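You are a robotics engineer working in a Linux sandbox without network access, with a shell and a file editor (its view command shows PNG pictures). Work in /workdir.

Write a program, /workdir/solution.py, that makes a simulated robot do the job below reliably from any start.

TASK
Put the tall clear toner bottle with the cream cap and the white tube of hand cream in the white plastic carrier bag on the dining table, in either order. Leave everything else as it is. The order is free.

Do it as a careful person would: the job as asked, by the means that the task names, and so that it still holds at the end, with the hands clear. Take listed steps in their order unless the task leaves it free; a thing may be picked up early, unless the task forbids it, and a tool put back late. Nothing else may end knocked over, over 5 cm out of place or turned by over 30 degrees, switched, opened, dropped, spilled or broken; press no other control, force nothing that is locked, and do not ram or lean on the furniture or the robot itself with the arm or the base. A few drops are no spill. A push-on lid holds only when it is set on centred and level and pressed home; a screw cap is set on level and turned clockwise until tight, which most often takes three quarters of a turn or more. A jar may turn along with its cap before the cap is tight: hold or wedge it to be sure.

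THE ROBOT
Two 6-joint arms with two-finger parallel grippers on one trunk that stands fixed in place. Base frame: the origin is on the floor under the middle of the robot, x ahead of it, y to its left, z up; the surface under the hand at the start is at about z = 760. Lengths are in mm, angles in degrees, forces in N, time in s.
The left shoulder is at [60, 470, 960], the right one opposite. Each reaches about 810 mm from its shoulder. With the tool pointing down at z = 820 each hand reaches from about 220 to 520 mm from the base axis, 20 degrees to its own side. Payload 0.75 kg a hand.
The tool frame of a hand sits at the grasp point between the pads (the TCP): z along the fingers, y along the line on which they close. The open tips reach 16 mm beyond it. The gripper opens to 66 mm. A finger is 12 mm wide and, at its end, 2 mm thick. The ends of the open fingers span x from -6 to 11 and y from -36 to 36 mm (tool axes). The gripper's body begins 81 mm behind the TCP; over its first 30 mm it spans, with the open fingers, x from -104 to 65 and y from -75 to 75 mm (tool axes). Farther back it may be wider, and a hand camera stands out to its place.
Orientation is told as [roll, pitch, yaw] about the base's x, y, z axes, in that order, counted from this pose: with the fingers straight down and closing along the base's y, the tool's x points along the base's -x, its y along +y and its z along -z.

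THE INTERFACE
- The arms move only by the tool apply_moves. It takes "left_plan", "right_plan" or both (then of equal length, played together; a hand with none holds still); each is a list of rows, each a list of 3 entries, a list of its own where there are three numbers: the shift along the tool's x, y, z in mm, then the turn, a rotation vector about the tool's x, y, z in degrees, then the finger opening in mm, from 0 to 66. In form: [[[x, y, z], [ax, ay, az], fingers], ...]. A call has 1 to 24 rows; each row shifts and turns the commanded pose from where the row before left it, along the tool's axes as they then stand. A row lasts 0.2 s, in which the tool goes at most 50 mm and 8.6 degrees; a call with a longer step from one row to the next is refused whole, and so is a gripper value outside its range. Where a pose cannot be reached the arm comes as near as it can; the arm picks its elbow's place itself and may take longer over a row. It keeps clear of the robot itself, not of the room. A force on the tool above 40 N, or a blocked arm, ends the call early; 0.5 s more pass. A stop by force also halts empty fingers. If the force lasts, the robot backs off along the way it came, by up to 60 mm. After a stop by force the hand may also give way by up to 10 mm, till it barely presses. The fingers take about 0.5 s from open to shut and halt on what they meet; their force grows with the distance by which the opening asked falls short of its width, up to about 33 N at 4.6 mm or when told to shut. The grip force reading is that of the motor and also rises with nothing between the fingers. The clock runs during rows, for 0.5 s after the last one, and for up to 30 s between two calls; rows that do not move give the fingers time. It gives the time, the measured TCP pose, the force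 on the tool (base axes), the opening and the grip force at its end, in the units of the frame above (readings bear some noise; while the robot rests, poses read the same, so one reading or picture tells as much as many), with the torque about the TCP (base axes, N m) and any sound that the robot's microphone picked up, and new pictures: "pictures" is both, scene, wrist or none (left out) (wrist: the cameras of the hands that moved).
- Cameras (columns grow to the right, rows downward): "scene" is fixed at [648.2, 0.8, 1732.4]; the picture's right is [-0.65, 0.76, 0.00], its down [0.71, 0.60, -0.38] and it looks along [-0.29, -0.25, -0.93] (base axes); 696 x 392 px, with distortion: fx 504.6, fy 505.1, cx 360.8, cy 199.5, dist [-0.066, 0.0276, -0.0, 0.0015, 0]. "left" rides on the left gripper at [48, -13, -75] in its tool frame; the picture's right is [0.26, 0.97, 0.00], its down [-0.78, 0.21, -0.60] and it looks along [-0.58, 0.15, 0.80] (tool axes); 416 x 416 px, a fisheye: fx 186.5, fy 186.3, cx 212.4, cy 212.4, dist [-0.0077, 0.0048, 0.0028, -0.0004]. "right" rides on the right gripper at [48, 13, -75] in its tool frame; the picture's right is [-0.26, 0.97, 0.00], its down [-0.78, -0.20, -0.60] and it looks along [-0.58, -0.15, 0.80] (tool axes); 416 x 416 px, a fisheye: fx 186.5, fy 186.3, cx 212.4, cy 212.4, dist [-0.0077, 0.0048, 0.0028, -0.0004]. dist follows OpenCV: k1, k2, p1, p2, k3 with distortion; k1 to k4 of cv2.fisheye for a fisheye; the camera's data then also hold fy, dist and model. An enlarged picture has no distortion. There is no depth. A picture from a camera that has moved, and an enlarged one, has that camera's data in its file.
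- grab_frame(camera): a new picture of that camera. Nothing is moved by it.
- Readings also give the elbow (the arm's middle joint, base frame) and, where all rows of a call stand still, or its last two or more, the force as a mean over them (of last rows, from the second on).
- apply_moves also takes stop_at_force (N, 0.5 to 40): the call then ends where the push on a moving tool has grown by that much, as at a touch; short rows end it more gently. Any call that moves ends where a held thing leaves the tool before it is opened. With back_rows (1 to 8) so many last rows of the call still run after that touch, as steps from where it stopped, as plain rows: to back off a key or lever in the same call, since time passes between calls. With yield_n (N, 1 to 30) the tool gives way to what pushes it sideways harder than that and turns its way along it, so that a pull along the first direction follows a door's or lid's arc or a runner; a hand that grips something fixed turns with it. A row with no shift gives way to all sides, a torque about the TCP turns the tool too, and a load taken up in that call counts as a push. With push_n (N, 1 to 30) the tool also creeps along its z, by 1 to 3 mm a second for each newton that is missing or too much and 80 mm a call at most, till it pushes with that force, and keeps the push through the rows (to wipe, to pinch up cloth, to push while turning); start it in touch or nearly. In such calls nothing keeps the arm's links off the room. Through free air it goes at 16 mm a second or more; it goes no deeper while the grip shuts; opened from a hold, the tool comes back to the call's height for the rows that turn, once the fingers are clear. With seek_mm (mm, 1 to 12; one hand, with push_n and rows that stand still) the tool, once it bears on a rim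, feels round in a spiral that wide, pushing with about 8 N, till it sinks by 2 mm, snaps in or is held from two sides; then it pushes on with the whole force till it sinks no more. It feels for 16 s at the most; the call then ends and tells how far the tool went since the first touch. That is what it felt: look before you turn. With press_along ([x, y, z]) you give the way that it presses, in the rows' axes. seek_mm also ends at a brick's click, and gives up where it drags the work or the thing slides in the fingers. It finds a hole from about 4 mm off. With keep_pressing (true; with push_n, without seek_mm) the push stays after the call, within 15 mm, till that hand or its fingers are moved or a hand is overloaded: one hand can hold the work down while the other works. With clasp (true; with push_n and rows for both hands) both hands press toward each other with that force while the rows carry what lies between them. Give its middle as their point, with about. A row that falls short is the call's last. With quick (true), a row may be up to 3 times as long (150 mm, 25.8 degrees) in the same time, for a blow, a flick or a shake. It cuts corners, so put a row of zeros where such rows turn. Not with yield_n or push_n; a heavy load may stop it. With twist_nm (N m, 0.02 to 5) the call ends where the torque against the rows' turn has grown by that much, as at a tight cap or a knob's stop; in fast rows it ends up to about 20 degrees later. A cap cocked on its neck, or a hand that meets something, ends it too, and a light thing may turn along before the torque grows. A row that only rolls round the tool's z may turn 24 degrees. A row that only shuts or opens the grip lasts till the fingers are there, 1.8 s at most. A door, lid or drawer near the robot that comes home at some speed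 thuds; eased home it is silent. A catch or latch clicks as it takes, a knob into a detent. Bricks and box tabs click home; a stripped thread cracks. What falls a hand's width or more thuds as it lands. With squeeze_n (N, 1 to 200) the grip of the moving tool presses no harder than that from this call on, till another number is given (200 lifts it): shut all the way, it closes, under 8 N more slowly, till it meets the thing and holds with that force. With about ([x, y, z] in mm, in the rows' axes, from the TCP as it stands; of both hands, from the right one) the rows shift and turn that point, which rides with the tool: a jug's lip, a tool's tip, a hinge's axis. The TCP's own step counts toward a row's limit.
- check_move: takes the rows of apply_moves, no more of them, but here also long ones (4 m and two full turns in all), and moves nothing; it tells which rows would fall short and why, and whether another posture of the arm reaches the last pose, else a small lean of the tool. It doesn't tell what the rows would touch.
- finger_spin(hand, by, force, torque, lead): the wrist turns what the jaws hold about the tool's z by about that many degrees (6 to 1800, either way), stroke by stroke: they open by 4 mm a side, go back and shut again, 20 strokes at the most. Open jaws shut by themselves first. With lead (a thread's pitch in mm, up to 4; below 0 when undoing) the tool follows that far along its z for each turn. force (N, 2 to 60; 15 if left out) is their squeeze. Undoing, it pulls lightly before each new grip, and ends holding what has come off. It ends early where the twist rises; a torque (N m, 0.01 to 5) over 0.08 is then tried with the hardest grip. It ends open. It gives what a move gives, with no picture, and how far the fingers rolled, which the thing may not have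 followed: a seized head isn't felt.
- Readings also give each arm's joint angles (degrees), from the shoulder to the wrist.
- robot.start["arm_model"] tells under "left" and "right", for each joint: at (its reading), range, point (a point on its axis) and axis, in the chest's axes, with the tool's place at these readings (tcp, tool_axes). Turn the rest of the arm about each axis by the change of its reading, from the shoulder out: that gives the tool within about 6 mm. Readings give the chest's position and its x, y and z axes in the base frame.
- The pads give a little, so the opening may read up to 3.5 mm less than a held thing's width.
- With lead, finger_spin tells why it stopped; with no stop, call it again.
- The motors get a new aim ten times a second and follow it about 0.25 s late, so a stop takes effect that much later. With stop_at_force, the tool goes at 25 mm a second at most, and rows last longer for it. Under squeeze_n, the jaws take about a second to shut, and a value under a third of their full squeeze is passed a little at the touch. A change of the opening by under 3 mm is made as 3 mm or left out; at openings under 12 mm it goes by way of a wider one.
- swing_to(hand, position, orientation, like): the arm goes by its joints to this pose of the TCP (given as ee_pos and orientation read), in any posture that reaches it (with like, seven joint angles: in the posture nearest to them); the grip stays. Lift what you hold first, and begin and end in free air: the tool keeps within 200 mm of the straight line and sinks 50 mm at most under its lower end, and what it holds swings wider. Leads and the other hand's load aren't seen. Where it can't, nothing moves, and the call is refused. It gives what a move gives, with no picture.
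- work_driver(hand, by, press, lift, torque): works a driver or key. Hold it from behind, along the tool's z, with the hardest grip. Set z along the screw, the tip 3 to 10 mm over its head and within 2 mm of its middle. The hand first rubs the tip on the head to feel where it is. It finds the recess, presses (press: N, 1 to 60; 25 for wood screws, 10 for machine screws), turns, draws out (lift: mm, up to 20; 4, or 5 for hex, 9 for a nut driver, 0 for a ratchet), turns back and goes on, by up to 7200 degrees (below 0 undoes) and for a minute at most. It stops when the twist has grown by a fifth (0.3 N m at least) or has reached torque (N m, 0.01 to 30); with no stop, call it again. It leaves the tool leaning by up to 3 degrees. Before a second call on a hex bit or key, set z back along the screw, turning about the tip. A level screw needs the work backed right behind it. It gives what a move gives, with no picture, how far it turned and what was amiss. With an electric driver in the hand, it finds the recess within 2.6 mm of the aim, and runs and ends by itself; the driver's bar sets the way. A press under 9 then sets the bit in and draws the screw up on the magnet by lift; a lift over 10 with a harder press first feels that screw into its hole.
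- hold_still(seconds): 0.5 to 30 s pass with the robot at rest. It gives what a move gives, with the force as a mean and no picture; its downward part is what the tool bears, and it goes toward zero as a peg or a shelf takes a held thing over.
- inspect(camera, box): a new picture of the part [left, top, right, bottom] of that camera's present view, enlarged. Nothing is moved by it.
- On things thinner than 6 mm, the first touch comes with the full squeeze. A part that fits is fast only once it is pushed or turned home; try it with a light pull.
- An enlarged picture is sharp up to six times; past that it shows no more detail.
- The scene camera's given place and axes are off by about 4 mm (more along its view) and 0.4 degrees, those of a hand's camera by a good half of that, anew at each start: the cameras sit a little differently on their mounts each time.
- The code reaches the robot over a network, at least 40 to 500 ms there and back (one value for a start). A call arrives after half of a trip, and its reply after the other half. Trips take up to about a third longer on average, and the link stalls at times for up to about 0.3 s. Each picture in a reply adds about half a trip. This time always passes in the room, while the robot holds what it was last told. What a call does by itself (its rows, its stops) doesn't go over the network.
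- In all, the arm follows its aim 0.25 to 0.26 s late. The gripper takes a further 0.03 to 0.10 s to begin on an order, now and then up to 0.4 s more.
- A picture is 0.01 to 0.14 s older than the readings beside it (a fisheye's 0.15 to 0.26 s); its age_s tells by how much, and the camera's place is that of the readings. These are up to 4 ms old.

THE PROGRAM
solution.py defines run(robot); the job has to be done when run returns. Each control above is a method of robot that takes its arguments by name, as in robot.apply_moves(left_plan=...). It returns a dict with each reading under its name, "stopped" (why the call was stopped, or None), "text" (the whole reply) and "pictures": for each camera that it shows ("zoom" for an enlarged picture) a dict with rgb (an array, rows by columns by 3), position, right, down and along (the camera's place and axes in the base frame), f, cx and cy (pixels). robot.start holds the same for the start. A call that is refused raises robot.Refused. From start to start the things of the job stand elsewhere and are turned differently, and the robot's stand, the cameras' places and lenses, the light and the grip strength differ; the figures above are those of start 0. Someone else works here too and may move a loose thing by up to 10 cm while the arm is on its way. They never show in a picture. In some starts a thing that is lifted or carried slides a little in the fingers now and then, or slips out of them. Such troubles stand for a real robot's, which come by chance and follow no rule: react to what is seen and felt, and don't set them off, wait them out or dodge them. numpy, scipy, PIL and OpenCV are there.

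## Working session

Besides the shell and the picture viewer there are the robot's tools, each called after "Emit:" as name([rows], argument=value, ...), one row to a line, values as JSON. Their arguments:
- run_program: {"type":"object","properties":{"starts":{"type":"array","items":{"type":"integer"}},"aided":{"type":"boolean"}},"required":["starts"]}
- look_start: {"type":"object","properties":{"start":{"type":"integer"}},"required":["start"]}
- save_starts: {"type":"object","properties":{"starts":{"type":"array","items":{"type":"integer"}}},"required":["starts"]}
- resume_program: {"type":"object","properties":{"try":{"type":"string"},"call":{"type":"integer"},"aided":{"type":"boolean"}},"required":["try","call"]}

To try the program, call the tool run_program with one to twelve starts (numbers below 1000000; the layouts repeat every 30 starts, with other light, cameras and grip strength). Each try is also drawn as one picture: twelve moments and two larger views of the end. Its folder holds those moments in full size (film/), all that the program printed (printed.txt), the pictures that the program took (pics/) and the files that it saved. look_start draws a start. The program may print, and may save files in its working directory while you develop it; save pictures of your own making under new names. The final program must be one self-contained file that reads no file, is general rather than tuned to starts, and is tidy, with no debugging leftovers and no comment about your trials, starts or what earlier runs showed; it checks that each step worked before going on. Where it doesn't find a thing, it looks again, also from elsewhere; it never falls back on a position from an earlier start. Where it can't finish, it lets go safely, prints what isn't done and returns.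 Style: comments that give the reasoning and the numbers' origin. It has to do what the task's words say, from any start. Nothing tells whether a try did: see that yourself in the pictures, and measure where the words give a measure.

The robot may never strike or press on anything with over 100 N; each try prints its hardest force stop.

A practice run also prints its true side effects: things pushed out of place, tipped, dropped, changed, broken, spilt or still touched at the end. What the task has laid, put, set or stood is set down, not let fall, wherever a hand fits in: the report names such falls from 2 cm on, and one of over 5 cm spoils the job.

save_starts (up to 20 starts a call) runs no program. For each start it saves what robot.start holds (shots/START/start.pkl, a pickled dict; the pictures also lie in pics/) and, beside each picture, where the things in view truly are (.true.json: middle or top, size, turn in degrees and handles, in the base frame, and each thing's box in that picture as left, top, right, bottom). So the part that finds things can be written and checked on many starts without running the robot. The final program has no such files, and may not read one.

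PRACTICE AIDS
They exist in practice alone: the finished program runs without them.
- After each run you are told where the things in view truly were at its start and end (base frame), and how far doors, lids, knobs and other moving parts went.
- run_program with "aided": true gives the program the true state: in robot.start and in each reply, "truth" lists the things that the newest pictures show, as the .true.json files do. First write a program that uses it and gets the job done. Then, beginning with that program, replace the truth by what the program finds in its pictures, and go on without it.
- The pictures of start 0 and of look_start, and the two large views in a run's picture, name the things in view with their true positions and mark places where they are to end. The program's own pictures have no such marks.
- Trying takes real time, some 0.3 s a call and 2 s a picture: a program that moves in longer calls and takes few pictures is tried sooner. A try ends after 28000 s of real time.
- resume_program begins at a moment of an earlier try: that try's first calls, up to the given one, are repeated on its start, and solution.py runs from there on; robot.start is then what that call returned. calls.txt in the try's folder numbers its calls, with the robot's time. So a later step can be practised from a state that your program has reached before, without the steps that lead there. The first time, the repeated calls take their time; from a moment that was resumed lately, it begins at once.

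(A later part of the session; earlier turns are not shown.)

```bash
cd /workdir; cat dev/p3_see.py
```

```text
# ------------------------------------------------------------------------------- pictures

# Mixes of brightness, redness and yellowness.  The table cloth is half as yellow as it is red,
# so CREAM is blind to it as it is to the bag and its creases, and shows the yellowish things.
ALL_SHADES, CREAM = np.diag([1, 1.5, 1.5]), np.array([[0], [-0.5], [1]])


class Picture:
    """A picture with its camera's model and the directions of its edges."""

    def __init__(self, data, grain, correction=np.eye(4), weights=ALL_SHADES):
        self.data, self.rgb, self.correction = data, data["rgb"], correction
        self.eye = carry(correction, data["position"])
        self.axes = np.array([data["right"], data["down"], data["along"]]) @ correction[:3, :3].T
        self.size = np.array(self.rgb.shape[1::-1])
        # Logarithms make an edge in the shade count as much as one in the light.
        red, green, blue = np.log(blur(self.rgb.astype(np.float32), grain) + 8).transpose(2, 0, 1)
        self.shades = np.dstack([(red + green + blue) / 3, red - green, green - blue])
        dy, dx = np.gradient(self.shades @ np.float32(weights), axis=(0, 1))
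        power = (dx**2 + dy**2).sum(2)
        # Doubled angles, so that dark-to-light and light-to-dark agree.  The length goes to 1
        # for all edges well over the grain, so the clear bottle's faint ones count in full.
        self.edges = ((dx + 1j * dy)**2).sum(2) / (power + 6 * np.median(power) + 1e-6)
        if data.get("model") == "fisheye":
            # The round picture ends 1.12 rad off its axis, and that rim is no thing's edge.
            rows, columns = np.indices(power.shape)
            self.edges[np.hypot(columns - data["cx"], rows - data["cy"]) > 1.09 * data["f"]] = 0
        self.blurred = {}

    def creams(self):
        return Picture(self.data, 2.5, self.correction, CREAM)

    def tint(self, shape, pose):
        """How much more cream-coloured than the rest it is along a thing's axis."""
        cream = (self.shades @ CREAM)[..., 0]
        axis = carry(pose, np.linspace(0.1, 0.9, 40)[:, None] * Z * shape.length)
        return self.sample(cream - np.median(cream), self.project(axis)).mean()

    def project(self, points):
        x, y, z = np.moveaxis((np.asarray(points) - self.eye) @ self.axes.T, -1, 0)
        data = self.data
        k = data.get("dist", np.zeros(5))
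        if data.get("model") == "fisheye":
            radius = np.hypot(x, y) + 1e-9
            angle = np.arctan2(radius, z)
            scale = angle * np.polyval([*k[::-1], 1], angle**2) / radius
            x, y = x * scale, y * scale
        else:
            x, y = x / z, y / z
            r2 = x * x + y * y
            scale = 1 + r2 * (k[0] + r2 * (k[1] + r2 * k[4]))
            x, y = (x * scale + 2 * k[2] * x * y + k[3] * (r2 + 2 * x * x),
                    y * scale + 2 * k[3] * x * y + k[2] * (r2 + 2 * y * y))
        return np.stack([data["f"] * x + data["cx"], data.get("fy", data["f"]) * y + data["cy"]], -1)

    def pixels_per_mm(self, point):
        return self.data["f"] / np.linalg.norm(point - self.eye)

    def sample(self, image, pixels):
        """The image's values at these pixels; zero outside it."""
        index = np.rint(pixels).astype(int)
        inside = np.all((index >= 0) & (index < self.size), -1)
        index[~inside] = 0
        return image[index[..., 1], index[..., 0]] * inside

    def edges_within(self, pixels):
        key = round(pixels * 2) / 2
        if key not in self.blurred:
            self.blurred[key] = blur(self.edges.real, key) + 1j * blur(self.edges.imag, key)
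        return self.blurred[key]


def blur(image, sigma):
    return cv2.GaussianBlur(np.ascontiguousarray(image), (0, 0), max(sigma, 0.1))


def outline(picture, rings, pose, count):
    """Points of the rings that lie on their outline in the picture, and its doubled normals."""
    pixels = picture.project(carry(pose, rings))
    low, span = pixels.min((0, 1)), np.ptp(pixels, axis=(0, 1))
    pixels = ((pixels - low) * 240 / span.max() + 2).astype(np.float32)
    canvas = np.zeros((245, 245), np.uint8)
    for i in range(len(pixels) - 1):
        hull = cv2.convexHull(pixels[i:i + 2].reshape(-1, 2))
        cv2.fillConvexPoly(canvas, np.rint(hull).astype(np.int32), 1)
    border = max(cv2.findContours(canvas, cv2.RETR_EXTERNAL, cv2.CHAIN_APPROX_NONE)[0], key=len)[:, 0]
    picks = np.linspace(0, len(border), count, endpoint=False).astype(int)
    tangents = (border[(picks + 5) % len(border)] - border[picks - 5]) @ [1, 1j]
    nearest = cKDTree(pixels.reshape(-1, 2)).query(border[picks])[1]
    return rings.reshape(-1, 3)[nearest], -np.exp(2j * np.angle(tangents))


def loop(picture, points, pose):
    """The points of a closed line, and its doubled normals in the picture."""
    pixels = picture.project(carry(pose, points)) @ [1, 1j]
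    return points, -np.exp(2j * np.angle(np.roll(pixels, -1) - np.roll(pixels, 1)))


def agreement(picture, contour, poses, slack):
    """For each pose, how well the picture's edges run along the contour: from -1 to 1."""
    points, normals = contour
    placed = points @ poses[:, :3, :3].transpose(0, 2, 1) + poses[:, None, :3, 3]
    edges = picture.sample(picture.edges_within(slack), picture.project(placed))
    return (edges * normals.conj()).real.mean(1)


def fit(picture, shape, guess, spread, pivot=None, draws=20000):
    """The best (agreement, pose) near a guess that is off by about spread: 3 shifts, 3 turns."""
    random = np.random.default_rng(0)
    spread = np.array(spread, float)
    pivot = middle(shape, guess) if pivot is None else pivot
    scale = picture.pixels_per_mm(middle(shape, guess))

    def nudged(steps):
        moves = np.tile(np.eye(4), (len(steps), 1, 1))
        moves[:, :3, :3] = Rotation.from_rotvec(steps[:, 3:], degrees=True).as_matrix()
        moves[:, :3, 3] = steps[:, :3] + pivot - moves[:, :3, :3] @ pivot
        return moves @ guess

    def rate(steps, contour, slack):
        # The small penalty only settles what the picture leaves open.
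        penalty = 0.004 * ((steps / np.maximum(spread, 1e-6))**2).sum(1)
        return agreement(picture, contour, nudged(steps), slack * scale) - penalty

    steps = random.normal(size=(draws, 6)) * spread
    steps = steps[np.argsort(-rate(steps, shape.contour(picture, guess, 50), 2.5))[:200]]
    stride = np.minimum(spread, [3, 3, 3, 2, 2, 3])
    results = []
    # The six best that differ are each homed in on, with ever less slack (mm) on the edges.
    while len(steps) and len(results) < 6:
        step = steps[:1]
        steps = steps[np.abs(steps - step).max(1) > 8]
        for size, slack in ((1.5, 2), (1, 1.5), (1, 1), (0.6, 1), (0.4, 0.6), (0.25, 0.6)):
            contour = shape.contour(picture, nudged(step)[0], 100)
            for _ in range(2):
                tries = step + random.normal(size=(200, 6)) * stride * size
                step = tries[np.argsort(-rate(tries, contour, slack))[:10]].mean(0, keepdims=True)
        results.append((rate(step, contour, slack)[0], nudged(step)[0]))
    return max(results, key=lambda result: result[0])


class Table:
    """A map of the bare table top within the arms' reach, from one picture."""

    CELL = 5.0

    def __init__(self, picture):
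        x, y = np.meshgrid(np.arange(150, 850, self.CELL), np.arange(-750, 750, self.CELL))
        self.cells = np.dstack([x, y, np.full_like(x, TABLE_Z)])
        # Greys fill over a quarter of a picture and give its colour cast; the cloth is 0.37 redder.
        redness = picture.shades[..., 1] - np.percentile(picture.shades[..., 1], 25)
        redness = blur(picture.sample(redness, picture.project(self.cells)), 1.5)
        self.bare = redness > 0.2
        # Either thing hides the cloth, is not blue, and stands within 700 mm of a shoulder.
        self.suspect = (self.within(15, ~self.bare) & self.within(90, self.bare)
                        & ~self.within(30, redness < -0.2) & (np.hypot(x - 60, np.abs(y) - 470) < 700))

    def within(self, mm, mask):
        return (distance_transform_edt(~mask) * self.CELL <= mm) & mask.any()

    def covered_since(self, earlier):
        """A mask of the table near cells that were well bare in an earlier map and are not now."""
        return self.within(60, ~self.bare & ~earlier.within(10, ~earlier.bare))

    def free(self, mm):
        """The cells that have nothing but bare table within so many mm."""
        return self.cells[distance_transform_edt(np.pad(self.bare, 1))[1:-1, 1:-1] * self.CELL >= mm]


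def candidates(picture, shape, postures, spots, slack, count):
    """The likeliest poses of a thing in one of these postures at one of these spots."""
    found = []
    # Within a tile of 120 mm the thing is seen from much the same side.
    tiles = np.unique(spots[:, :2] // 120, axis=0, return_inverse=True)[1].ravel()
    for tile in np.unique(tiles):
        here = spots[tiles == tile]
        pixels = slack * picture.pixels_per_mm(here[0])
        for posture in postures:
            poses = np.tile(posture, (len(here), 1, 1))
            poses[:, :3, 3] += here
            contour = shape.contour(picture, shift(here.mean(0)) @ posture, 40)
            scores = agreement(picture, contour, poses, pixels)
            found.append((scores.max(), poses[scores.argmax()]))
    best = []
    for _, pose in sorted(found, key=lambda entry: -entry[0]):
        if len(best) < count and all(distance(pose, other) > 30 for other in best):
            best.append(pose)
    return best
```

```bash
cd /workdir; cat dev/p4_arm.py dev/p5_plan.py dev/p6_bag.py
```

```text
# ----------------------------------------------------------------------------------- arms

# Link lengths and joint ranges as robot.start["arm_model"] gives them with all joints at zero.
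UPPER_ARM, FOREARM, WRIST_TO_TCP = np.array([59.5, 0, 300]), 300.0, 199.8
JOINT_LOW = np.array([-175, -104, 2, -175, -105, -175])
JOINT_HIGH = np.array([175, 70, 178, 175, 126, 175])
# The wrist reaches 606 mm from the shoulder.  Toward that the elbow's friction reads as ever
# more force on the tool, and would end a move at 40 N.
WRIST_REACH = 578.0
FINGERS_DOWN = turn(Y, 180)
FULL_OPENING = 66.0


class Interrupted(Exception):
    """A step did not work out; the situation has to be looked at afresh."""


def linkage(q):
    """The tool's pose from the shoulder for these joint angles."""
    elbow = turn(Z, q[0]) @ turn(Y, q[1]) @ shift(UPPER_ARM) @ turn(Y, q[2])
    wrist = elbow @ shift(0, 0, FOREARM) @ turn(Z, q[3]) @ turn(Y, q[4])
    return wrist @ turn(Z, q[5]) @ shift(0, 0, WRIST_TO_TCP)


class Arm:
    """One arm: its kinematics, and moves that make up for its misread and soft joints.

    Poses are those of the scene camera's world; "read" ones are as the robot itself counts.
    """

    def __init__(self, robot, side):
        self.robot, self.side, self.reply = robot, side, robot.start
        model = robot.start["arm_model"][side]
        self.read_shoulder = np.add(model["point"][1], robot.start["chest position"])
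        # The left arm counts its three rolling joints the other way round.
        roll = np.sign(model["axis"][0][2])
        self.signs = np.array([roll, 1, 1, roll, 1, roll])
        self.shoulder, self.offsets, self.sightings = self.read_shoulder, np.zeros(6), []
        self.opening = FULL_OPENING
        # Rows continue from the commanded pose, which no reading gives, so it is tracked here.
        self.aim = self.read_pose

    @property
    def read_pose(self):
        pose = shift(self.reply[self.side + "_ee_pos"])
        angles = self.reply[self.side + "_orientation"]
        pose[:3, :3] = Rotation.from_euler("xyz", angles, degrees=True).as_matrix()
        return pose @ FINGERS_DOWN

    @property
    def joints(self):
        return np.delete(self.reply[self.side + "_joint angles"], 2) * self.signs + self.offsets

    @property
    def pose(self):
        return self.forward(self.joints)

    @property
    def width(self):
        return self.reply[self.side + "_gripper_width"]

    def forward(self, q):
        return shift(self.shoulder) @ linkage(q)

    def solve(self, pose, reach=WRIST_REACH):
        """Joint angles for a tool pose with the forearm rolled the least, or None."""
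        wrist = pose[:3, 3] - WRIST_TO_TCP * pose[:3, 2] - self.shoulder
        span, upper = np.linalg.norm(wrist), np.linalg.norm(UPPER_ARM)
        # Nearer than 150 mm the hand would fold against the arm's own foot.
        if span > reach or np.hypot(wrist[0], wrist[1]) < 150:
            return None
        slope = np.degrees(np.arccos(wrist[2] / span))
        at_shoulder = np.degrees(np.arccos((upper**2 + span**2 - FOREARM**2) / (2 * upper * span)))
        at_wrist = np.degrees(np.arccos((FOREARM**2 + span**2 - upper**2) / (2 * FOREARM * span)))
        lean = slope - at_shoulder - heading(UPPER_ARM[[2, 0]])
        hand = (turn(Z, heading(wrist)) @ turn(Y, slope + at_wrist))[:3, :3].T @ pose[:3, :3]
        roll = (heading(hand[:, 2]) + 90) % 180 - 90
        hand = turn(Z, -roll)[:3, :3] @ hand
        pitch = heading(hand[[2, 0], 2])
        q = np.array([heading(wrist), lean, slope + at_wrist - lean, roll, pitch,
                      heading(hand[1, [1, 0]])])
        # 6 degrees from each joint's end leave room for corrections.
        return q if np.all((q > JOINT_LOW + 6) & (q < JOINT_HIGH - 6)) else None

    def facing(self, point, tilt):
        """The tool at point, tilted from straight down away from the shoulder."""
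        away = heading(point - self.shoulder)
        return shift(point) @ turn(Z, away) @ turn(Y, -tilt) @ FINGERS_DOWN

    def as_read(self, pose):
        """What the readings are when the tool is at this pose."""
        q = self.solve(pose, reach=605)
        q = self.joints if q is None else q
        return shift(self.read_shoulder) @ linkage(q - self.offsets) @ inverse(self.forward(q)) @ pose

    def look(self, tool_pose):
        """A picture from the hand's camera, placed as if the tool were at this pose."""
        data = self.robot.grab_frame(camera=self.side)["pictures"][self.side]
        return Picture(data, 1.8, tool_pose @ inverse(self.read_pose))

    def calibrate(self, shape, seen, known):
        """Learn the joints' offsets from where the hand saw a thing and where it is known to be.

        A few degrees of forearm roll put a level hand up to 50 mm aside.  A shift of the
        shoulder takes up the scene camera's own error of 4 mm and 0.4 degrees.
        """
        self.sightings.append((self.joints - self.offsets, shape, inverse(self.pose) @ seen, known))
        # Pointing down in mid-reach, the tips read true to some millimetres.
        down = self.solve(self.facing(self.shoulder + [450, 0, -100], 0))

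        def misfit(guess):
            offsets, moved = guess[:6], guess[6:]
            terms = [offsets / [2, 0.7, 0.7, 4, 1.5, 1.5], moved / [7, 7, 2],
                     (linkage(down + offsets) - linkage(down))[:3, 3] / 4]
            for q, thing, in_tool, place in self.sightings:
                pose = shift(self.read_shoulder + moved) @ linkage(q + offsets) @ in_tool
                error = in_tool[:3, :3] @ pose[:3, :3].T @ (middle(thing, pose) - middle(thing, place))
                # A picture gives bearings far better than distances and turns.
                terms += [error / [3, 3, 10],
                          turn_between(place, pose) / [3, 3, np.inf if thing.is_round else 4]]
            return np.concatenate(terms)

        best = least_squares(misfit, np.zeros(9), loss="soft_l1", f_scale=2).x
        self.offsets, self.shoulder = best[:6], self.read_shoulder + best[6:]

    def send(self, aims, **options):
        """Command the tool through these read poses, a row each; False if a row fell short."""
        rows = [[(inverse(a) @ b)[:3, 3].tolist(), turn_between(a, b).tolist(), self.opening]
                for a, b in zip([self.aim] + aims, aims)]
        try:
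            self.reply = self.robot.apply_moves(**{self.side + "_plan": rows}, **options)
        except self.robot.Refused as refusal:
            raise Interrupted(f"the {self.side} arm was refused a move: {refusal}") from refusal
        self.aim = aims[-1]
        if self.reply["stopped"]:
            self.aim = self.read_pose
            raise Interrupted(f"the {self.side} arm {self.reply['stopped']}")
        if "out of reach" in self.reply["text"]:
            self.hold_here()
            return False
        return True

    def hold_here(self):
        """Command the pose that the arm has, since a row that fell short leaves its aim unknown."""
        self.aim = self.read_pose
        with suppress(self.robot.Refused):
            self.reply = self.robot.swing_to(
                hand=self.side, position=self.reply[self.side + "_ee_pos"],
                orientation=self.reply[self.side + "_orientation"], like=self.reply[self.side + "_joint angles"])

    def follow(self, way, step):
        """Go through these sets of joint angles; False if the arm fell short or its load slid."""
        aims, width = [], self.width
        for q in way:
            aim = shift(self.read_shoulder) @ linkage(q - self.offsets)
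            aims += line(aims[-1] if aims else self.aim, aim, step)
            # A call that begins with a straight wrist tends to fall short, so none ends there.
            if len(aims) > 20 or (len(aims) > 10 and abs(q[4]) > 16) or q is way[-1]:
                whole = all(self.send(aims[i:i + 24]) for i in range(0, len(aims), 24))
                # Both things taper upward, so the fingers close in as one slides down.
                if not whole or width - self.width > 1.5:
                    return False
                aims = []
        return True

    def reach(self, pose, step=15, tolerance=3.0, tries=4):
        """Go straight to a pose, then aim beyond it by what the soft joints fall short."""
        goal = self.as_read(pose)
        for _ in range(tries):
            now = self.read_pose
            if distance(now, goal) < tolerance and np.linalg.norm(turn_between(now, goal)) < 3:
                break
            aim = self.aim.copy()
            aim[:3, :3] = goal[:3, :3] @ now[:3, :3].T @ aim[:3, :3]
            aim[:3, 3] += goal[:3, 3] - now[:3, 3]
            # Sag and friction account for up to 40 mm; more would only press on something.
            aim = blend(goal, aim, min(1.0, 40 / max(distance(goal, aim), 1e-6)))
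            while (np.linalg.norm(carry(aim, -WRIST_TO_TCP * Z) - self.read_shoulder) > 600
                   and distance(goal, aim) > 1):
                aim = blend(goal, aim, 0.7)
            self.send(line(self.aim, aim, step))
        if distance(self.read_pose, goal) > tolerance + 20:
            raise Interrupted(f"the {self.side} hand does not get where it is sent")

    def touch_down(self, height):
        """Go down in short steps, by about height, till the hand stays behind its command."""
        # Till the hand is seen to follow, friction alone may hold it back by 20 mm.
        free_lag = 20
        for _ in range(int(max(height, 0) / 5) + 14):
            before = self.read_pose[2, 3]
            self.send([raised(self.aim, -5)])
            lag = self.read_pose[2, 3] - self.aim[2, 3]
            if before - self.read_pose[2, 3] > 4:
                free_lag = lag
            # The arm gives about 0.7 N a millimetre, so this is a press of 4 to 8 N.
            elif lag > free_lag + 6:
                return

    def set_fingers(self, opening, **options):
        self.opening = opening
        self.send([self.aim] * 3, **options)


# ------------------------------------------------------------------------------- planning

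def box_points(x_range, y_range, z_range, spacing=25):
    axes = [np.linspace(a, b, int((b - a) / spacing) + 2) for a, b in (x_range, y_range, z_range)]
    return np.stack(np.meshgrid(*axes), -1).reshape(-1, 3)


# The open hand in tool axes: tips, finger frames, camera, body and wrist.
HAND = np.vstack([box_points((-6, 11), (-36, 36), (-5, 16)),
                  box_points((-12, 18), (-55, 55), (-40, -25)),
                  box_points((-20, 25), (-75, 75), (-70, -55)),
                  box_points((35, 62), (-26, 26), (-81, -63)),
                  box_points((-45, 65), (-75, 75), (-130, -81)),
                  box_points((-104, -45), (-35, 35), (-160, -81)),
                  box_points((-40, 40), (-40, 40), (-240, -150), 40)])
# The robot's own base plate ends at x = 180 and lies 127 mm under the shoulders.
PLATE_EDGE, PLATE_Z = 180.0, 833.0
BACK_OFF = 90.0


def clearance(points, places):
    """Least distance of the points from the base plate and from the things at their places."""
    gaps = [shape.gaps(carry(inverse(pose), points)).min() for shape, pose in places.items()]
    return min(gaps + [np.maximum(points[:, 0] - PLATE_EDGE, points[:, 2] - PLATE_Z).min()])


def posture_cost(arm, poses):
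    """How awkward these poses in a row are for the arm; infinite where it can't follow them."""
    joints = [arm.solve(pose) for pose in poses]
    if any(q is None for q in joints):
        return np.inf
    joints = np.array(joints)
    bend, roll, pitch = joints[:, 2], np.abs(joints[:, 3]), joints[:, 4] * np.sign(joints[0, 4])
    # With the wrist almost straight, any turn out of the arm's plane spins the forearm.
    if pitch.min() < 8 or np.any((pitch < 20) & (roll > 10)) or np.abs(np.diff(joints, axis=0)).max() > 60:
        return np.inf
    return roll.max() / 60 + max(0, 22 - pitch.min()) / 20 + max(0, 65 - bend.min()) / 30


def handling_cost(arm, tool, others):
    """The cost of coming to a tool pose along the fingers and leaving it upward, or back."""
    way = [backed(tool, BACK_OFF), backed(tool, BACK_OFF / 2), tool, raised(tool, 40)]
    cost = posture_cost(arm, way)
    if cost == np.inf or carry(tool, HAND)[:, 2].min() < TABLE_Z:
        return np.inf
    gap = min(clearance(carry(stage, HAND), others) for stage in way)
    return cost + max(0, 35 - gap) / 12 if gap > 8 else np.inf


def best_grip(arm, shape, pose, others, least_angle=0, failed=()):
    """The cost and the tool's pose in the thing's axes for the best clear grip on it."""
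    best = np.inf, None
    best_angle, best_height = shape.grips[0]
    # A lying thing can also be taken from about straight above, which needs the least room;
    # 6 mm higher up, so that the hand's body clears the table if it has to be stood up again.
    from_above = [] if is_standing(pose) else [(best_angle + 12, best_height + 6)]
    for angle, height in from_above + shape.grips:
        spot = carry(pose, [0, 0, height])
        if angle < least_angle:
            break
        if is_standing(pose):
            base, sides = frame(spot, Z, spot - arm.shoulder), range(-120, 121, 15)
        else:
            base, sides = frame(spot, pose[:3, 2], -Z), range(-40, 41, 10)
        for side in sides:
            tool = base @ turn(Z, side) @ turn(Y, -angle) @ FINGERS_DOWN @ shift(0, 0, 3)
            # On a lying thing the tips have to stay over the table.
            short = max(0, TABLE_Z + 3 - carry(tool, HAND)[:, 2].min())
            if short > 12:
                continue
            tool = raised(tool, short)
            cost = handling_cost(arm, tool, others) + abs(best_angle - angle) / 45
            cost += 0 if is_standing(pose) else abs(side) / 30
            # Taken by its flat faces, a tube is a wedge that works its way out of the fingers.
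            cost += 0 if shape.is_round else 0.6 * (tool[:3, 1] @ pose[:3, 1])**2
            # Where a try has failed, another way in is better.
            cost += sum(distance(backed(tool, BACK_OFF), backed(other, BACK_OFF)) < 30 for other in failed)
            if cost < best[0]:
                best = cost, inverse(pose) @ tool
    return best


def tool_for(held, foot, axis, fingers):
    """The tool pose that puts a held thing's foot and axis so, the fingers as near as can be."""
    return frame(foot, axis, fingers) @ inverse(frame(held[:3, 3], held[:3, 2], Z))


def best_stand(arm, held, spot, others):
    """The cost and the tool pose for standing a held thing on a spot."""
    tools = [tool_for(held, spot, Z, carry(turn(Z, side), spot - arm.shoulder))
             for side in range(-60, 61, 15)]
    return min(((handling_cost(arm, tool, others), tool) for tool in tools), key=first)


def first(entry):
    return entry[0]


def route(arm, goal, load, places, floor=TABLE_Z):
    """Joint angles on a way to goal that keeps the hand and its load (in tool axes) clear."""
    def lifted(pose, by):
        # Higher up the arm reaches less far, so the pose is drawn toward the shoulder.
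        inward = unit((arm.shoulder - pose[:3, 3]) * [1, 1, 0])
        for pull in range(0, 150, 15):
            q = arm.solve(shift(pull * inward) @ raised(pose, by), reach=565)
            if q is not None:
                return q
        return None

    points = np.vstack([HAND, *load])
    start, end = arm.pose, arm.solve(goal, reach=595)
    best = np.inf, None
    for rise_start, rise_end in sorted(product((0, 60, 120, 180, 240), repeat=2), key=sum):
        effort = (rise_start + rise_end) / 50
        stops = [arm.joints] + [lifted(pose, rise) for pose, rise in
                                ((start, rise_start), (goal, rise_end)) if rise] + [end]
        if best[0] <= effort or any(q is None for q in stops):
            continue
        # Moving the joints evenly keeps every pose on the way within reach.
        way = [q for a, b in zip(stops, stops[1:])
               for q in np.linspace(a, b, int(np.abs(b - a).max() / 4) + 2)[1:]]
        too_near = too_low = 0
        for pose in map(arm.forward, way):
            placed = carry(pose, points)
            offsets = [(pose - other)[:3, 3] for other in (start, goal)]
            # The ends of the way may be tight and low; elsewhere 55 mm cover the arm's sag.
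            margin = min(55, *(np.linalg.norm(offset) / 3 for offset in offsets))
            aside = min(np.linalg.norm(offset[:2]) for offset in offsets)
            too_near = max(too_near, margin - clearance(placed, places))
            too_low = max(too_low, min(floor + 55 - placed[:, 2].min(), aside))
        best = min(best, (effort + 3 * too_near + too_low, way), key=first)
    if best[1] is None:
        raise Interrupted(f"the {arm.side} arm has no way to its next pose")
    return best[1]


def viewpoint(arm, point, tilts):
    """A pose over all the things with the fingers pointing at a spot, at one of these tilts."""
    for tilt, away in product(tilts, (280, 320, 360, 420, 500)):
        pose = backed(arm.facing(point, tilt), away)
        if pose[2, 3] > TABLE_Z + BOTTLE.length + 65 and arm.solve(pose, reach=560) is not None:
            return pose
    raise Interrupted(f"the {arm.side} arm has nowhere to look from")


# -------------------------------------------------------------------------------- the bag

# The mouth's extent in the bag's axes.
MOUTH_X, MOUTH_Y = (-120, 15), 62
# Gripped at less than this angle to its axis, a thing would bring the hand down on the bag.
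LAYING_ANGLE = 60
# A lane: a point in the mouth and the heading in which the foot is slid in.
LANES = {BOTTLE: ((-42, 0), 100), TUBE: ((-76, 0), 100)}
# Stations on a lane: how far along it the foot is, how high, and the thing's slant.
STATIONS = {BOTTLE: [(15, 150, 40), (25, 44, 40), (70, 38, 30), (108, 34, 22), (130, 31, 14), (130, 27, 1)],
            TUBE: [(15, 140, 35), (25, 46, 35), (55, 42, 25), (82, 38, 14), (85, 23, 1)]}


def laying_poses(arm, shape, held, bag):
    """Tool poses that slide a thing, held at that pose in tool axes, into the bag."""
    # Swung by over 45 degrees from square to the fingers, it would take the hand into the table.
    if not -0.7 < held[2, 2] < 0.2:
        raise Interrupted(f"the {shape.name} has swung round in the fingers")
    point, way = LANES[shape]
    lane = bag @ shift(point, 0) @ turn(Z, way)
    ahead, side = lane[:3, 0], lane[:3, 1] * np.sign(lane[:3, 1] @ (lane[:3, 3] - arm.shoulder))
    # The hand stays as upright as its reach allows, so that the fingers keep off the rim.
    for lean in np.radians(range(0, 46, 3)):
        poses = [tool_for(held, carry(lane, [along, 0, height]),
                          Z * np.sin(np.radians(slant)) - ahead * np.cos(np.radians(slant)),
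                          side * np.sin(lean) - Z * np.cos(lean))
                 for along, height, slant in STATIONS[shape]]
        # A thing that sits deep in the fingers would have their tips go into the table.
        tips = np.array([[0, -25, 16], [0, 25, 16]])
        poses = [raised(pose, max(0, TABLE_Z - carry(pose, tips)[:, 2].min())) for pose in poses]
        if posture_cost(arm, poses) < np.inf:
            return poses
    raise Interrupted(f"the {shape.name} can't be laid in the bag as it is held")
```

```bash
cd /workdir; cat dev/p7_job.py
```

```text
# -------------------------------------------------------------------------------- the job

# Agreement that counts as seeing a thing.  Another thing's outline reaches about half of the
# full agreement and mere clutter a third; close to a given pose, clutter stays under a fifth.
SURE, FAIR, LIKELY, FAINT = 0.55, 0.4, 0.2, 0.12
# Where the hands look for what the scene camera misses: the table before either shoulder.
LOOKOUTS = [("right", [560, -250, TABLE_Z]), ("right", [420, -50, TABLE_Z]), ("left", [420, 200, TABLE_Z])]
OVER_ALL = TABLE_Z + BOTTLE.length


def best_sighting(sightings):
    """The pose of the best fair match that has the things' colour: a tint of 0.05 to 0.15."""
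    score, pose, _ = max((entry for entry in sightings if entry[2] > 0.03), key=first, default=(0, 0, 0))
    return pose if score > FAIR else None


class Job:
    """What is known about the table, and the steps that change it."""

    def __init__(self, robot):
        self.robot = robot
        self.left, self.right = Arm(robot, "left"), Arm(robot, "right")
        self.scene = self.table = self.first_table = None
        self.places, self.last_seen = {}, {}
        self.to_do = list(THINGS)
        # The arm at work, the thing in its fingers, and that thing's pose in tool axes.
        self.arm = self.load = self.held = None
        # That pose and the opening as they were when the fingers shut.
        self.first_held = self.first_width = None
        # The poses, last first, by which that arm's hand gets out from among the things.
        self.way_out = []
        self.failed_grips, self.slips, self.detours = [], 0, 0

    def places_but(self, *shapes):
        return {other: pose for other, pose in self.places.items() if other not in shapes}

    def is_over_bag(self, point):
        return BAG.gaps(carry(inverse(self.places[BAG]), [point]) * [1, 1, 0])[0] < 0

    def is_in_bag(self, shape):
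        laid = shape not in self.to_do
        if shape not in self.places:
            # What was slid under the rim and shows nowhere else is hidden by the film.
            return laid
        x, y, _ = carry(inverse(self.places[BAG]), middle(shape, self.places[shape]))
        outside = max(MOUTH_X[0] - x, x - MOUTH_X[1], abs(y) - MOUTH_Y)
        # A laid thing may reach well under the rim.  Of things that fell, the tube can drop into
        # the mouth, but the bottle would only lie across it.
        return outside < 45 if laid else shape is TUBE and outside < 0

    # ----- finding things

    def look_down(self):
        self.scene = Picture(self.robot.grab_frame(camera="scene")["pictures"]["scene"], grain=0.7)

    def enlarged(self, shape, pose, margin):
        """A close view of a thing from the scene camera, with margin mm round it."""
        pixels = self.scene.project(carry(pose, shape.skin()))
        margin *= self.scene.pixels_per_mm(pose[:3, 3])
        low = np.clip(pixels.min(0) - margin, 0, self.scene.size - 20)
        high = np.clip(pixels.max(0) + margin, low + 20, self.scene.size)
        reply = self.robot.inspect(camera="scene", box=[int(v) for v in (*low, *high)])
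        return Picture(reply["pictures"]["zoom"], grain=1.5)

    def find_bag(self, picture):
        def refined(guess, bonus=0.0):
            score, pose = fit(picture, BAG, guess, [12, 12, 0, 0, 0, 4], draws=3000)
            return score + bonus, pose

        # The bag's middle is at least 130 mm from its edge, and may be seen askew.
        table = Table(picture)
        spots = table.cells[table.within(200, table.bare) & ~table.within(70, table.bare)]
        results = [refined(guess) for guess in candidates(picture, BAG, BAG.standing(), spots, 4, 3)]
        if BAG in self.last_seen:
            # A load changes the outline a little, which must not make the bag seem turned.
            results.append(refined(self.last_seen[BAG], bonus=0.1))
        score, pose = max(results, key=first, default=(0, None))
        if score > FAIR:
            self.places[BAG] = pose

    def likely_spots(self, shape):
        """Once a thing has been seen, it can only be there or where the table has changed."""
        mask = self.table.suspect.copy()
        if shape in self.last_seen:
            away = np.linalg.norm((self.table.cells - self.last_seen[shape][:3, 3])[..., :2], axis=2)
            mask &= self.table.covered_since(self.first_table) | (away < 25)
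        spots = self.table.cells[mask]
        for other, pose in self.places.items():
            spots = spots[other.gaps(carry(inverse(pose), spots)) > (0 if other is BAG else 25)]
        return spots

    def sightings(self, shape, picture, postures):
        """(agreement, pose, tint) for the likeliest of these postures on the table, one by one."""
        # Lying postures are 8 degrees apart, which takes more slack at the thing's ends.
        slack = 2.5 if is_standing(postures[0]) else 4
        for guess in candidates(picture, shape, postures, self.likely_spots(shape), slack, 5):
            close = self.enlarged(shape, guess, 35) if picture is self.scene else picture
            score, pose = fit(close, shape, guess, [6, 6, 0, 0, 0, spin(shape, guess, 10)], draws=3000)
            yield score, pose, close.tint(shape, pose)

    def find_upright(self, shape, picture):
        for score, pose, tint in self.sightings(shape, picture, shape.standing()):
            if score > SURE and tint > 0:
                return pose
        return None

    def find_anyhow(self, shape, picture):
        return best_sighting([*self.sightings(shape, picture, shape.standing()),
                              *self.sightings(shape, picture, shape.lying())])

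    def find_on_bag(self, shape, picture):
        bag = self.places[BAG]
        close = (self.enlarged(BAG, bag, 10) if picture is self.scene else picture).creams()
        spots = self.table.cells.reshape(-1, 3)
        spots = spots[BAG.gaps(carry(inverse(bag), spots)) < 0]
        fits = [fit(close, shape, guess, [6, 6, 4, 0, 0, 8], draws=2000)
                for guess in candidates(close, shape, shape.lying(), spots, 3, 4)]
        return best_sighting((score, pose, close.tint(shape, pose)) for score, pose in fits
                             if clearance(middle(shape, pose)[None], self.places_but(BAG)) > 0)

    def search(self, picture):
        """Look in a picture for the things that are still missing, first where they should be."""
        laid = [shape for shape in THINGS if shape not in self.to_do]
        for find, shapes in ((self.find_upright, self.to_do), (self.find_on_bag, laid),
                             (self.find_anyhow, self.to_do + laid), (self.find_on_bag, self.to_do)):
            for shape in shapes:
                pose = None if shape in self.places else find(shape, picture)
                if pose is not None:
                    self.places[shape] = pose

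    def views(self):
        """Pictures of the table: the scene camera's, then the hands' from several places."""
        yield self.scene
        for side, spot in LOOKOUTS:
            arm = getattr(self, side)
            self.travel(arm, viewpoint(arm, np.array(spot), (10, 20, 30, 40)), floor=OVER_ALL)
            picture = arm.look(arm.pose)
            self.park(arm)
            yield picture

    def survey(self):
        """Get the arms out of the way, find everything afresh, and judge what is left to do."""
        for arm in (self.left, self.right):
            self.park(arm)
        self.look_down()
        self.table = Table(self.scene)
        self.first_table = self.first_table or self.table
        self.last_seen.update(self.places)
        self.places = {}
        for picture in self.views():
            if BAG not in self.places:
                self.find_bag(picture)
            if BAG in self.places:
                self.search(picture)
                if all(shape in self.places for shape in self.to_do):
                    break
        if BAG not in self.places:
            raise Interrupted("the bag is not to be seen")
        self.to_do = [shape for shape in THINGS if not self.is_in_bag(shape)]

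    # ----- keeping an eye on them

    def confirm_place(self, shape):
        """Whether the scene camera sees a thing where it was; the arm may be hiding it."""
        known = self.places[shape]
        close, least = self.enlarged(shape, known, 110), FAIR if shape is BAG else SURE
        stayed = fit(close, shape, known, [3, 3, 0, 0, 0, spin(shape, known, 2)], draws=500)[0]
        # Someone may have moved it by up to 100 mm.
        score, pose = fit(close, shape, known, [45, 45, 0, 0, 0, spin(shape, known, 15)])
        if score > max(least, stayed + 0.1) and distance(pose, known) > 10:
            self.places[shape] = pose
            raise Interrupted(f"the {shape.name} has been moved")
        return stayed > least

    def sight(self, arm, shape, pose, error, least):
        """(agreement, pose) from the hand's camera for a thing within about error mm of pose."""
        picture = arm.look(arm.pose)
        if shape is not BAG and self.is_over_bag(middle(shape, pose)):
            picture = picture.creams()
        score, seen = fit(picture, shape, pose, [error, error, error / 3, 2.5, 2.5, spin(shape, pose, 4)])
        if score < least:
            raise Interrupted(f"the {arm.side} hand does not see the {shape.name} where it was")
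        return score, seen

    def calibrate_on(self, arm, shape, error):
        """Check with both cameras that a thing is in its place, and learn the arm's errors from it."""
        known = self.places[shape]
        score, seen = self.sight(arm, shape, known, error, FAINT if self.confirm_place(shape) else LIKELY)
        in_tool = inverse(arm.pose) @ seen
        arm.calibrate(shape, seen, known)
        return score, arm.pose @ in_tool

    def take_bearings(self, arm, shape, tilts):
        """Calibrate an arm from above, where its errors can't yet knock anything over."""
        self.travel(arm, viewpoint(arm, middle(shape, self.places[shape]), tilts))
        self.calibrate_on(arm, shape, 20)

    def check_grip(self):
        """Measure how the thing sits in the fingers now, and whether it still does."""
        shape, width, picture = self.load, self.arm.width, self.arm.look(np.eye(4))
        # It may have slid down by any length, and a tube may have turned flat between the pads.
        guesses = [self.held] + ([] if shape.is_round else [frame(self.held[:3, 3], self.held[:3, 2], X)])
        results = []
        for guess, slid in product(guesses, np.arange(0, max(1, shape.length - grip_height(self.held)), 20)):
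            score, held = fit(picture, shape, guess @ shift(0, 0, -slid),
                              [8, 1.5, 6, 1 if shape.is_round else 8, 8, 1.5], pivot=np.zeros(3), draws=3000)
            results.append((score - 0.03 * bool(slid) - shape.misfit(grip_height(held), width) / 100, held))
        score, held = max(results, key=first)
        # The pads give by 3.5 mm, so fingers that read shut may still have the tube's crimp.
        by_crimp = shape is TUBE and score > FAIR and grip_height(held) < shape.length + 8
        if width < 3 and not by_crimp:
            self.load = None
            raise Interrupted(f"the {shape.name} is not in the fingers")
        if score > FAINT or shape.misfit(grip_height(self.held), width) > 3:
            # Things slide down in the fingers, never up.
            self.held = held @ shift(0, 0, min(0, grip_height(held) - grip_height(self.held)))

    def has_slipped(self):
        """Whether the load has moved by twice what the measurement is good for: 5 mm, 6 degrees."""
        slid = grip_height(self.held) - grip_height(self.first_held)
        swung = np.degrees(np.arccos(min(1, self.held[:3, 2] @ self.first_held[:3, 2])))
        # The fingers also close in on a tube that merely turns, so only the bottle's width tells.
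        closed = self.first_width - self.arm.width if self.load.is_round else 0
        # What keeps slipping a little is taken as it is in the end, and not gripped for ever.
        return max(slid / 10, swung / 12, closed / 2) > max(1, self.slips / 2)

    # ----- moving

    def travel(self, arm, goal, **options):
        for _ in range(3):
            if arm.follow(route(arm, goal, [], self.places, **options), 42):
                return
        raise Interrupted(f"the {arm.side} arm keeps falling short")

    def carry_to(self, goal):
        """Take the load to goal(), which is asked anew whenever the grip has been measured."""
        for _ in range(6):
            load = [carry(self.held, self.load.skin())]
            arrived = self.arm.follow(route(self.arm, goal(), load, self.places), 30)
            self.check_grip()
            if arrived:
                return
        raise Interrupted(f"the {self.arm.side} arm does not get there with the {self.load.name}")

    def park(self, arm):
        """Beside its own shoulder an arm hides nothing from the scene camera."""
        goal = arm.facing(arm.shoulder + [240, 90 * np.sign(arm.shoulder[1]), 140], 0)
        if distance(arm.pose, goal) > 60:
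            self.travel(arm, goal, floor=OVER_ALL)

    def withdraw(self):
        while self.way_out:
            self.arm.reach(self.way_out.pop(), tolerance=10, tries=2)

    def approach(self, arm, shape, grip):
        """Bring the open fingers round a thing, steering by the hand's camera; gives its pose."""
        if arm is self.right and not arm.sightings:
            self.take_bearings(arm, BAG, (10, 20, 30, 40))
        known = self.places[shape]
        self.take_bearings(arm, shape, (50, 40, 30, 20, 10) if is_standing(known) else (10, 20, 30, 40))
        for other in self.places_but(shape, BAG).keys() & self.to_do:
            self.confirm_place(other)
        self.travel(arm, backed(known @ grip, BACK_OFF))
        score, seen = self.calibrate_on(arm, shape, 10)
        for back in (BACK_OFF - 20, 45, 0):
            # The hand's camera tells best where the thing is, the scene camera how it is turned.
            pose = shift(carry(seen, grip[:3, 3]) - carry(known, grip[:3, 3])) @ known
            if distance(pose, known) > 30:
                raise Interrupted(f"the {shape.name} has been moved")
            self.way_out = [backed(pose @ grip, BACK_OFF)]
            arm.reach(backed(pose @ grip, back))
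            if back:
                # The view changes little from step to step, so half the agreement means it is gone.
                score, seen = self.sight(arm, shape, pose, 6, max(FAINT, score / 2))
        return pose

    def pick(self, arm, shape, grip):
        self.arm = arm
        self.failed_grips.append(self.places[shape] @ grip)
        if arm.opening < FULL_OPENING:
            arm.set_fingers(FULL_OPENING)
        pose = self.approach(arm, shape, grip)
        arm.set_fingers(0, squeeze_n=SQUEEZE)
        if arm.width < 15:
            self.let_go(FULL_OPENING, self.way_out)
            raise Interrupted(f"the fingers have missed the {shape.name}")
        self.failed_grips.pop()
        self.load, self.first_width = shape, arm.width
        self.held = self.first_held = centred(inverse(arm.pose) @ pose)
        self.last_seen[shape] = self.places.pop(shape)
        self.way_out = [raised(pose @ grip, 40)]
        self.withdraw()
        self.check_grip()
        self.insist_on_grip()

    def insist_on_grip(self):
        """A thing that has slipped is gripped anew; but over the bag, into it is the shorter way."""
        if self.has_slipped() and not self.is_over_bag(self.arm.pose[:3, 3]):
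            self.slips += 1
            raise Interrupted(f"the {self.load.name} has slipped in the fingers")

    def let_go(self, opening, way_out):
        self.load, self.way_out = None, way_out
        self.arm.set_fingers(opening)
        self.withdraw()

    def free_spot(self, arm, shape, held, near, reluctance):
        """A spot, or None, where this arm can stand a thing and the right hand can get both.

        Going reluctance mm farther from near counts as much as one unit of awkwardness.
        """
        others = self.places_but(shape)
        spots = self.table.free(70)
        spots = spots[np.all(spots[:, :2] % 40 == 0, axis=1)]
        best = np.inf, None
        for way, spot in sorted(zip(np.linalg.norm(spots - near, axis=1) / reluctance, spots), key=first):
            if way > best[0]:
                break
            cost, tool = best_stand(arm, held, spot, others)
            if cost + way < best[0] and clearance(carry(tool @ held, shape.skin()), others) > 60:
                cost += best_grip(self.right, shape, tool @ held, others, LAYING_ANGLE)[0]
                if shape is TUBE and BOTTLE in self.to_do and BOTTLE in others:
                    then = {BAG: others[BAG], TUBE: tool @ held}
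                    cost += min(4, best_grip(self.right, BOTTLE, others[BOTTLE], then, LAYING_ANGLE)[0])
                best = min(best, (cost + way, spot), key=first)
        return best[1]

    def stand(self, spot):
        self.carry_to(lambda: raised(best_stand(self.arm, self.held, spot, self.places)[1], 60))
        self.set_down(spot)

    def set_down(self, spot):
        """Stand the held thing on a spot just below it, feeling for the table."""
        arm = self.arm
        tool = tool_for(self.held, spot, Z, arm.pose[:3, 2])
        for height in (55, 20):
            if height < (arm.pose @ self.held)[2, 3] - TABLE_Z or height == 20:
                # Should it hang lower than it seems, it merely meets the table sooner.
                with suppress(Interrupted):
                    arm.reach(raised(tool, height), step=10, tolerance=6, tries=3)
        self.lower_and_let_go()

    def lower_and_let_go(self):
        arm, shape = self.arm, self.load
        # A stop by force on the way down is a touch as well.
        with suppress(Interrupted):
            arm.touch_down(carry(arm.pose @ self.held, shape.skin())[:, 2].min() - TABLE_Z)
        self.places[shape] = arm.pose @ self.held
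        self.let_go(FULL_OPENING, [backed(arm.pose, by) for by in (BACK_OFF, 45)])

    def plan_laying(self):
        self.insist_on_grip()
        return laying_poses(self.arm, self.load, self.held, self.places[BAG])

    def lay_in_bag(self):
        arm, shape = self.arm, self.load
        self.carry_to(lambda: self.plan_laying()[0])
        self.confirm_place(BAG)
        *stations, last = self.plan_laying()
        for pose in stations:
            arm.reach(pose, tolerance=5, tries=3)
            self.way_out.append(pose)
        # The foot is under the rim now; the next survey judges whether it has stayed there.
        self.to_do.remove(shape)
        # If it comes to rest on film or on the other thing before it is flat, it is set down too.
        with suppress(Interrupted):
            arm.reach(last, tolerance=5, tries=2)
        # The first short rise takes up the joints' slack, so that the hand leaves on its line.
        self.let_go(min(self.first_width + 14, FULL_OPENING),
                    [backed(arm.pose, 110), backed(arm.pose, 50), raised(backed(arm.pose, 8), 14)])

    # ----- deciding

    def grip_on(self, arm, shape, least_angle=0):
        pose = self.places[shape]
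        best = best_grip(arm, shape, pose, self.places_but(shape), least_angle, self.failed_grips)
        if best[1] is None and not is_standing(pose):
            # To get what has fallen on or against the bag, the hand may brush the film.
            best = best_grip(arm, shape, pose, self.places_but(shape, BAG), least_angle, self.failed_grips)
        return best

    def bag_it(self, shape):
        grip = self.grip_on(self.right, shape, LAYING_ANGLE)[1]
        if grip is not None:
            self.pick(self.right, shape, grip)
            self.lay_in_bag()
        return grip is not None

    def move_along(self, shape):
        """Stand a thing where the right hand can get it, and where it is not in the way."""
        options = [(*self.grip_on(arm, shape), arm) for arm in (self.left, self.right)]
        for _, grip, arm in sorted(options, key=first):
            if grip is not None:
                spot = self.free_spot(arm, shape, inverse(grip), self.places[shape][:3, 3], 500)
                if spot is not None:
                    self.pick(arm, shape, grip)
                    self.stand(spot)
                    return True
        return False

    def step(self):
        """Take the next thing to the bag, or else make that possible."""
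        shapes = [shape for shape in self.to_do if shape in self.places]
        if not shapes:
            raise Interrupted(f"the {self.to_do[0].name} is not to be seen")
        if self.bag_it(shapes[0]) or self.move_along(shapes[0]):
            return
        # The other thing may be in the way.  If moving it aside twice is no help, it goes first.
        self.detours += 1
        if not any(self.detours > 2 and self.bag_it(other) or self.move_along(other) for other in shapes[1:]):
            raise Interrupted(f"no hand has a clear grip on the {shapes[0].name}")

    def recover(self):
        """After an interruption, get the hand out and stand what it holds on the table."""
        self.withdraw()
        if not self.load:
            return
        self.check_grip()
        pose, origin = self.arm.pose @ self.held, self.last_seen[self.load]
        below = np.append(pose[:2, 3], TABLE_Z)
        if np.linalg.norm((pose - origin)[:2, 3]) < 30 and is_standing(pose) == is_standing(origin):
            # It is still over its own place, and goes back there.
            return self.set_down(below) if is_standing(pose) else self.lower_and_let_go()
        # Its hold is doubtful, so the way is kept short.
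        spot = self.free_spot(self.arm, self.load, self.held, below, 60)
        if spot is None:
            raise Interrupted(f"there is no room to stand the {self.load.name}")
        self.stand(spot)

    def finish(self):
        """Set down whatever is still held, and get both hands clear."""
        with suppress(Interrupted):
            self.withdraw()
        with suppress(Interrupted):
            if self.load:
                self.lower_and_let_go()
        for arm in (self.left, self.right):
            with suppress(Interrupted):
                self.park(arm)


def run(robot):
    job = Job(robot)
    # Five rounds do at the worst when all goes well; the rest are for mishaps.
    for _ in range(14):
        try:
            job.recover()
            job.survey()
            if not job.to_do:
                break
            job.step()
        except Interrupted as reason:
            print(f"Looking again, because {reason}.")
    job.finish()
    for shape in THINGS:
        print(f"The {shape.name} is {'NOT ' if shape in job.to_do else ''}in the bag.")
```

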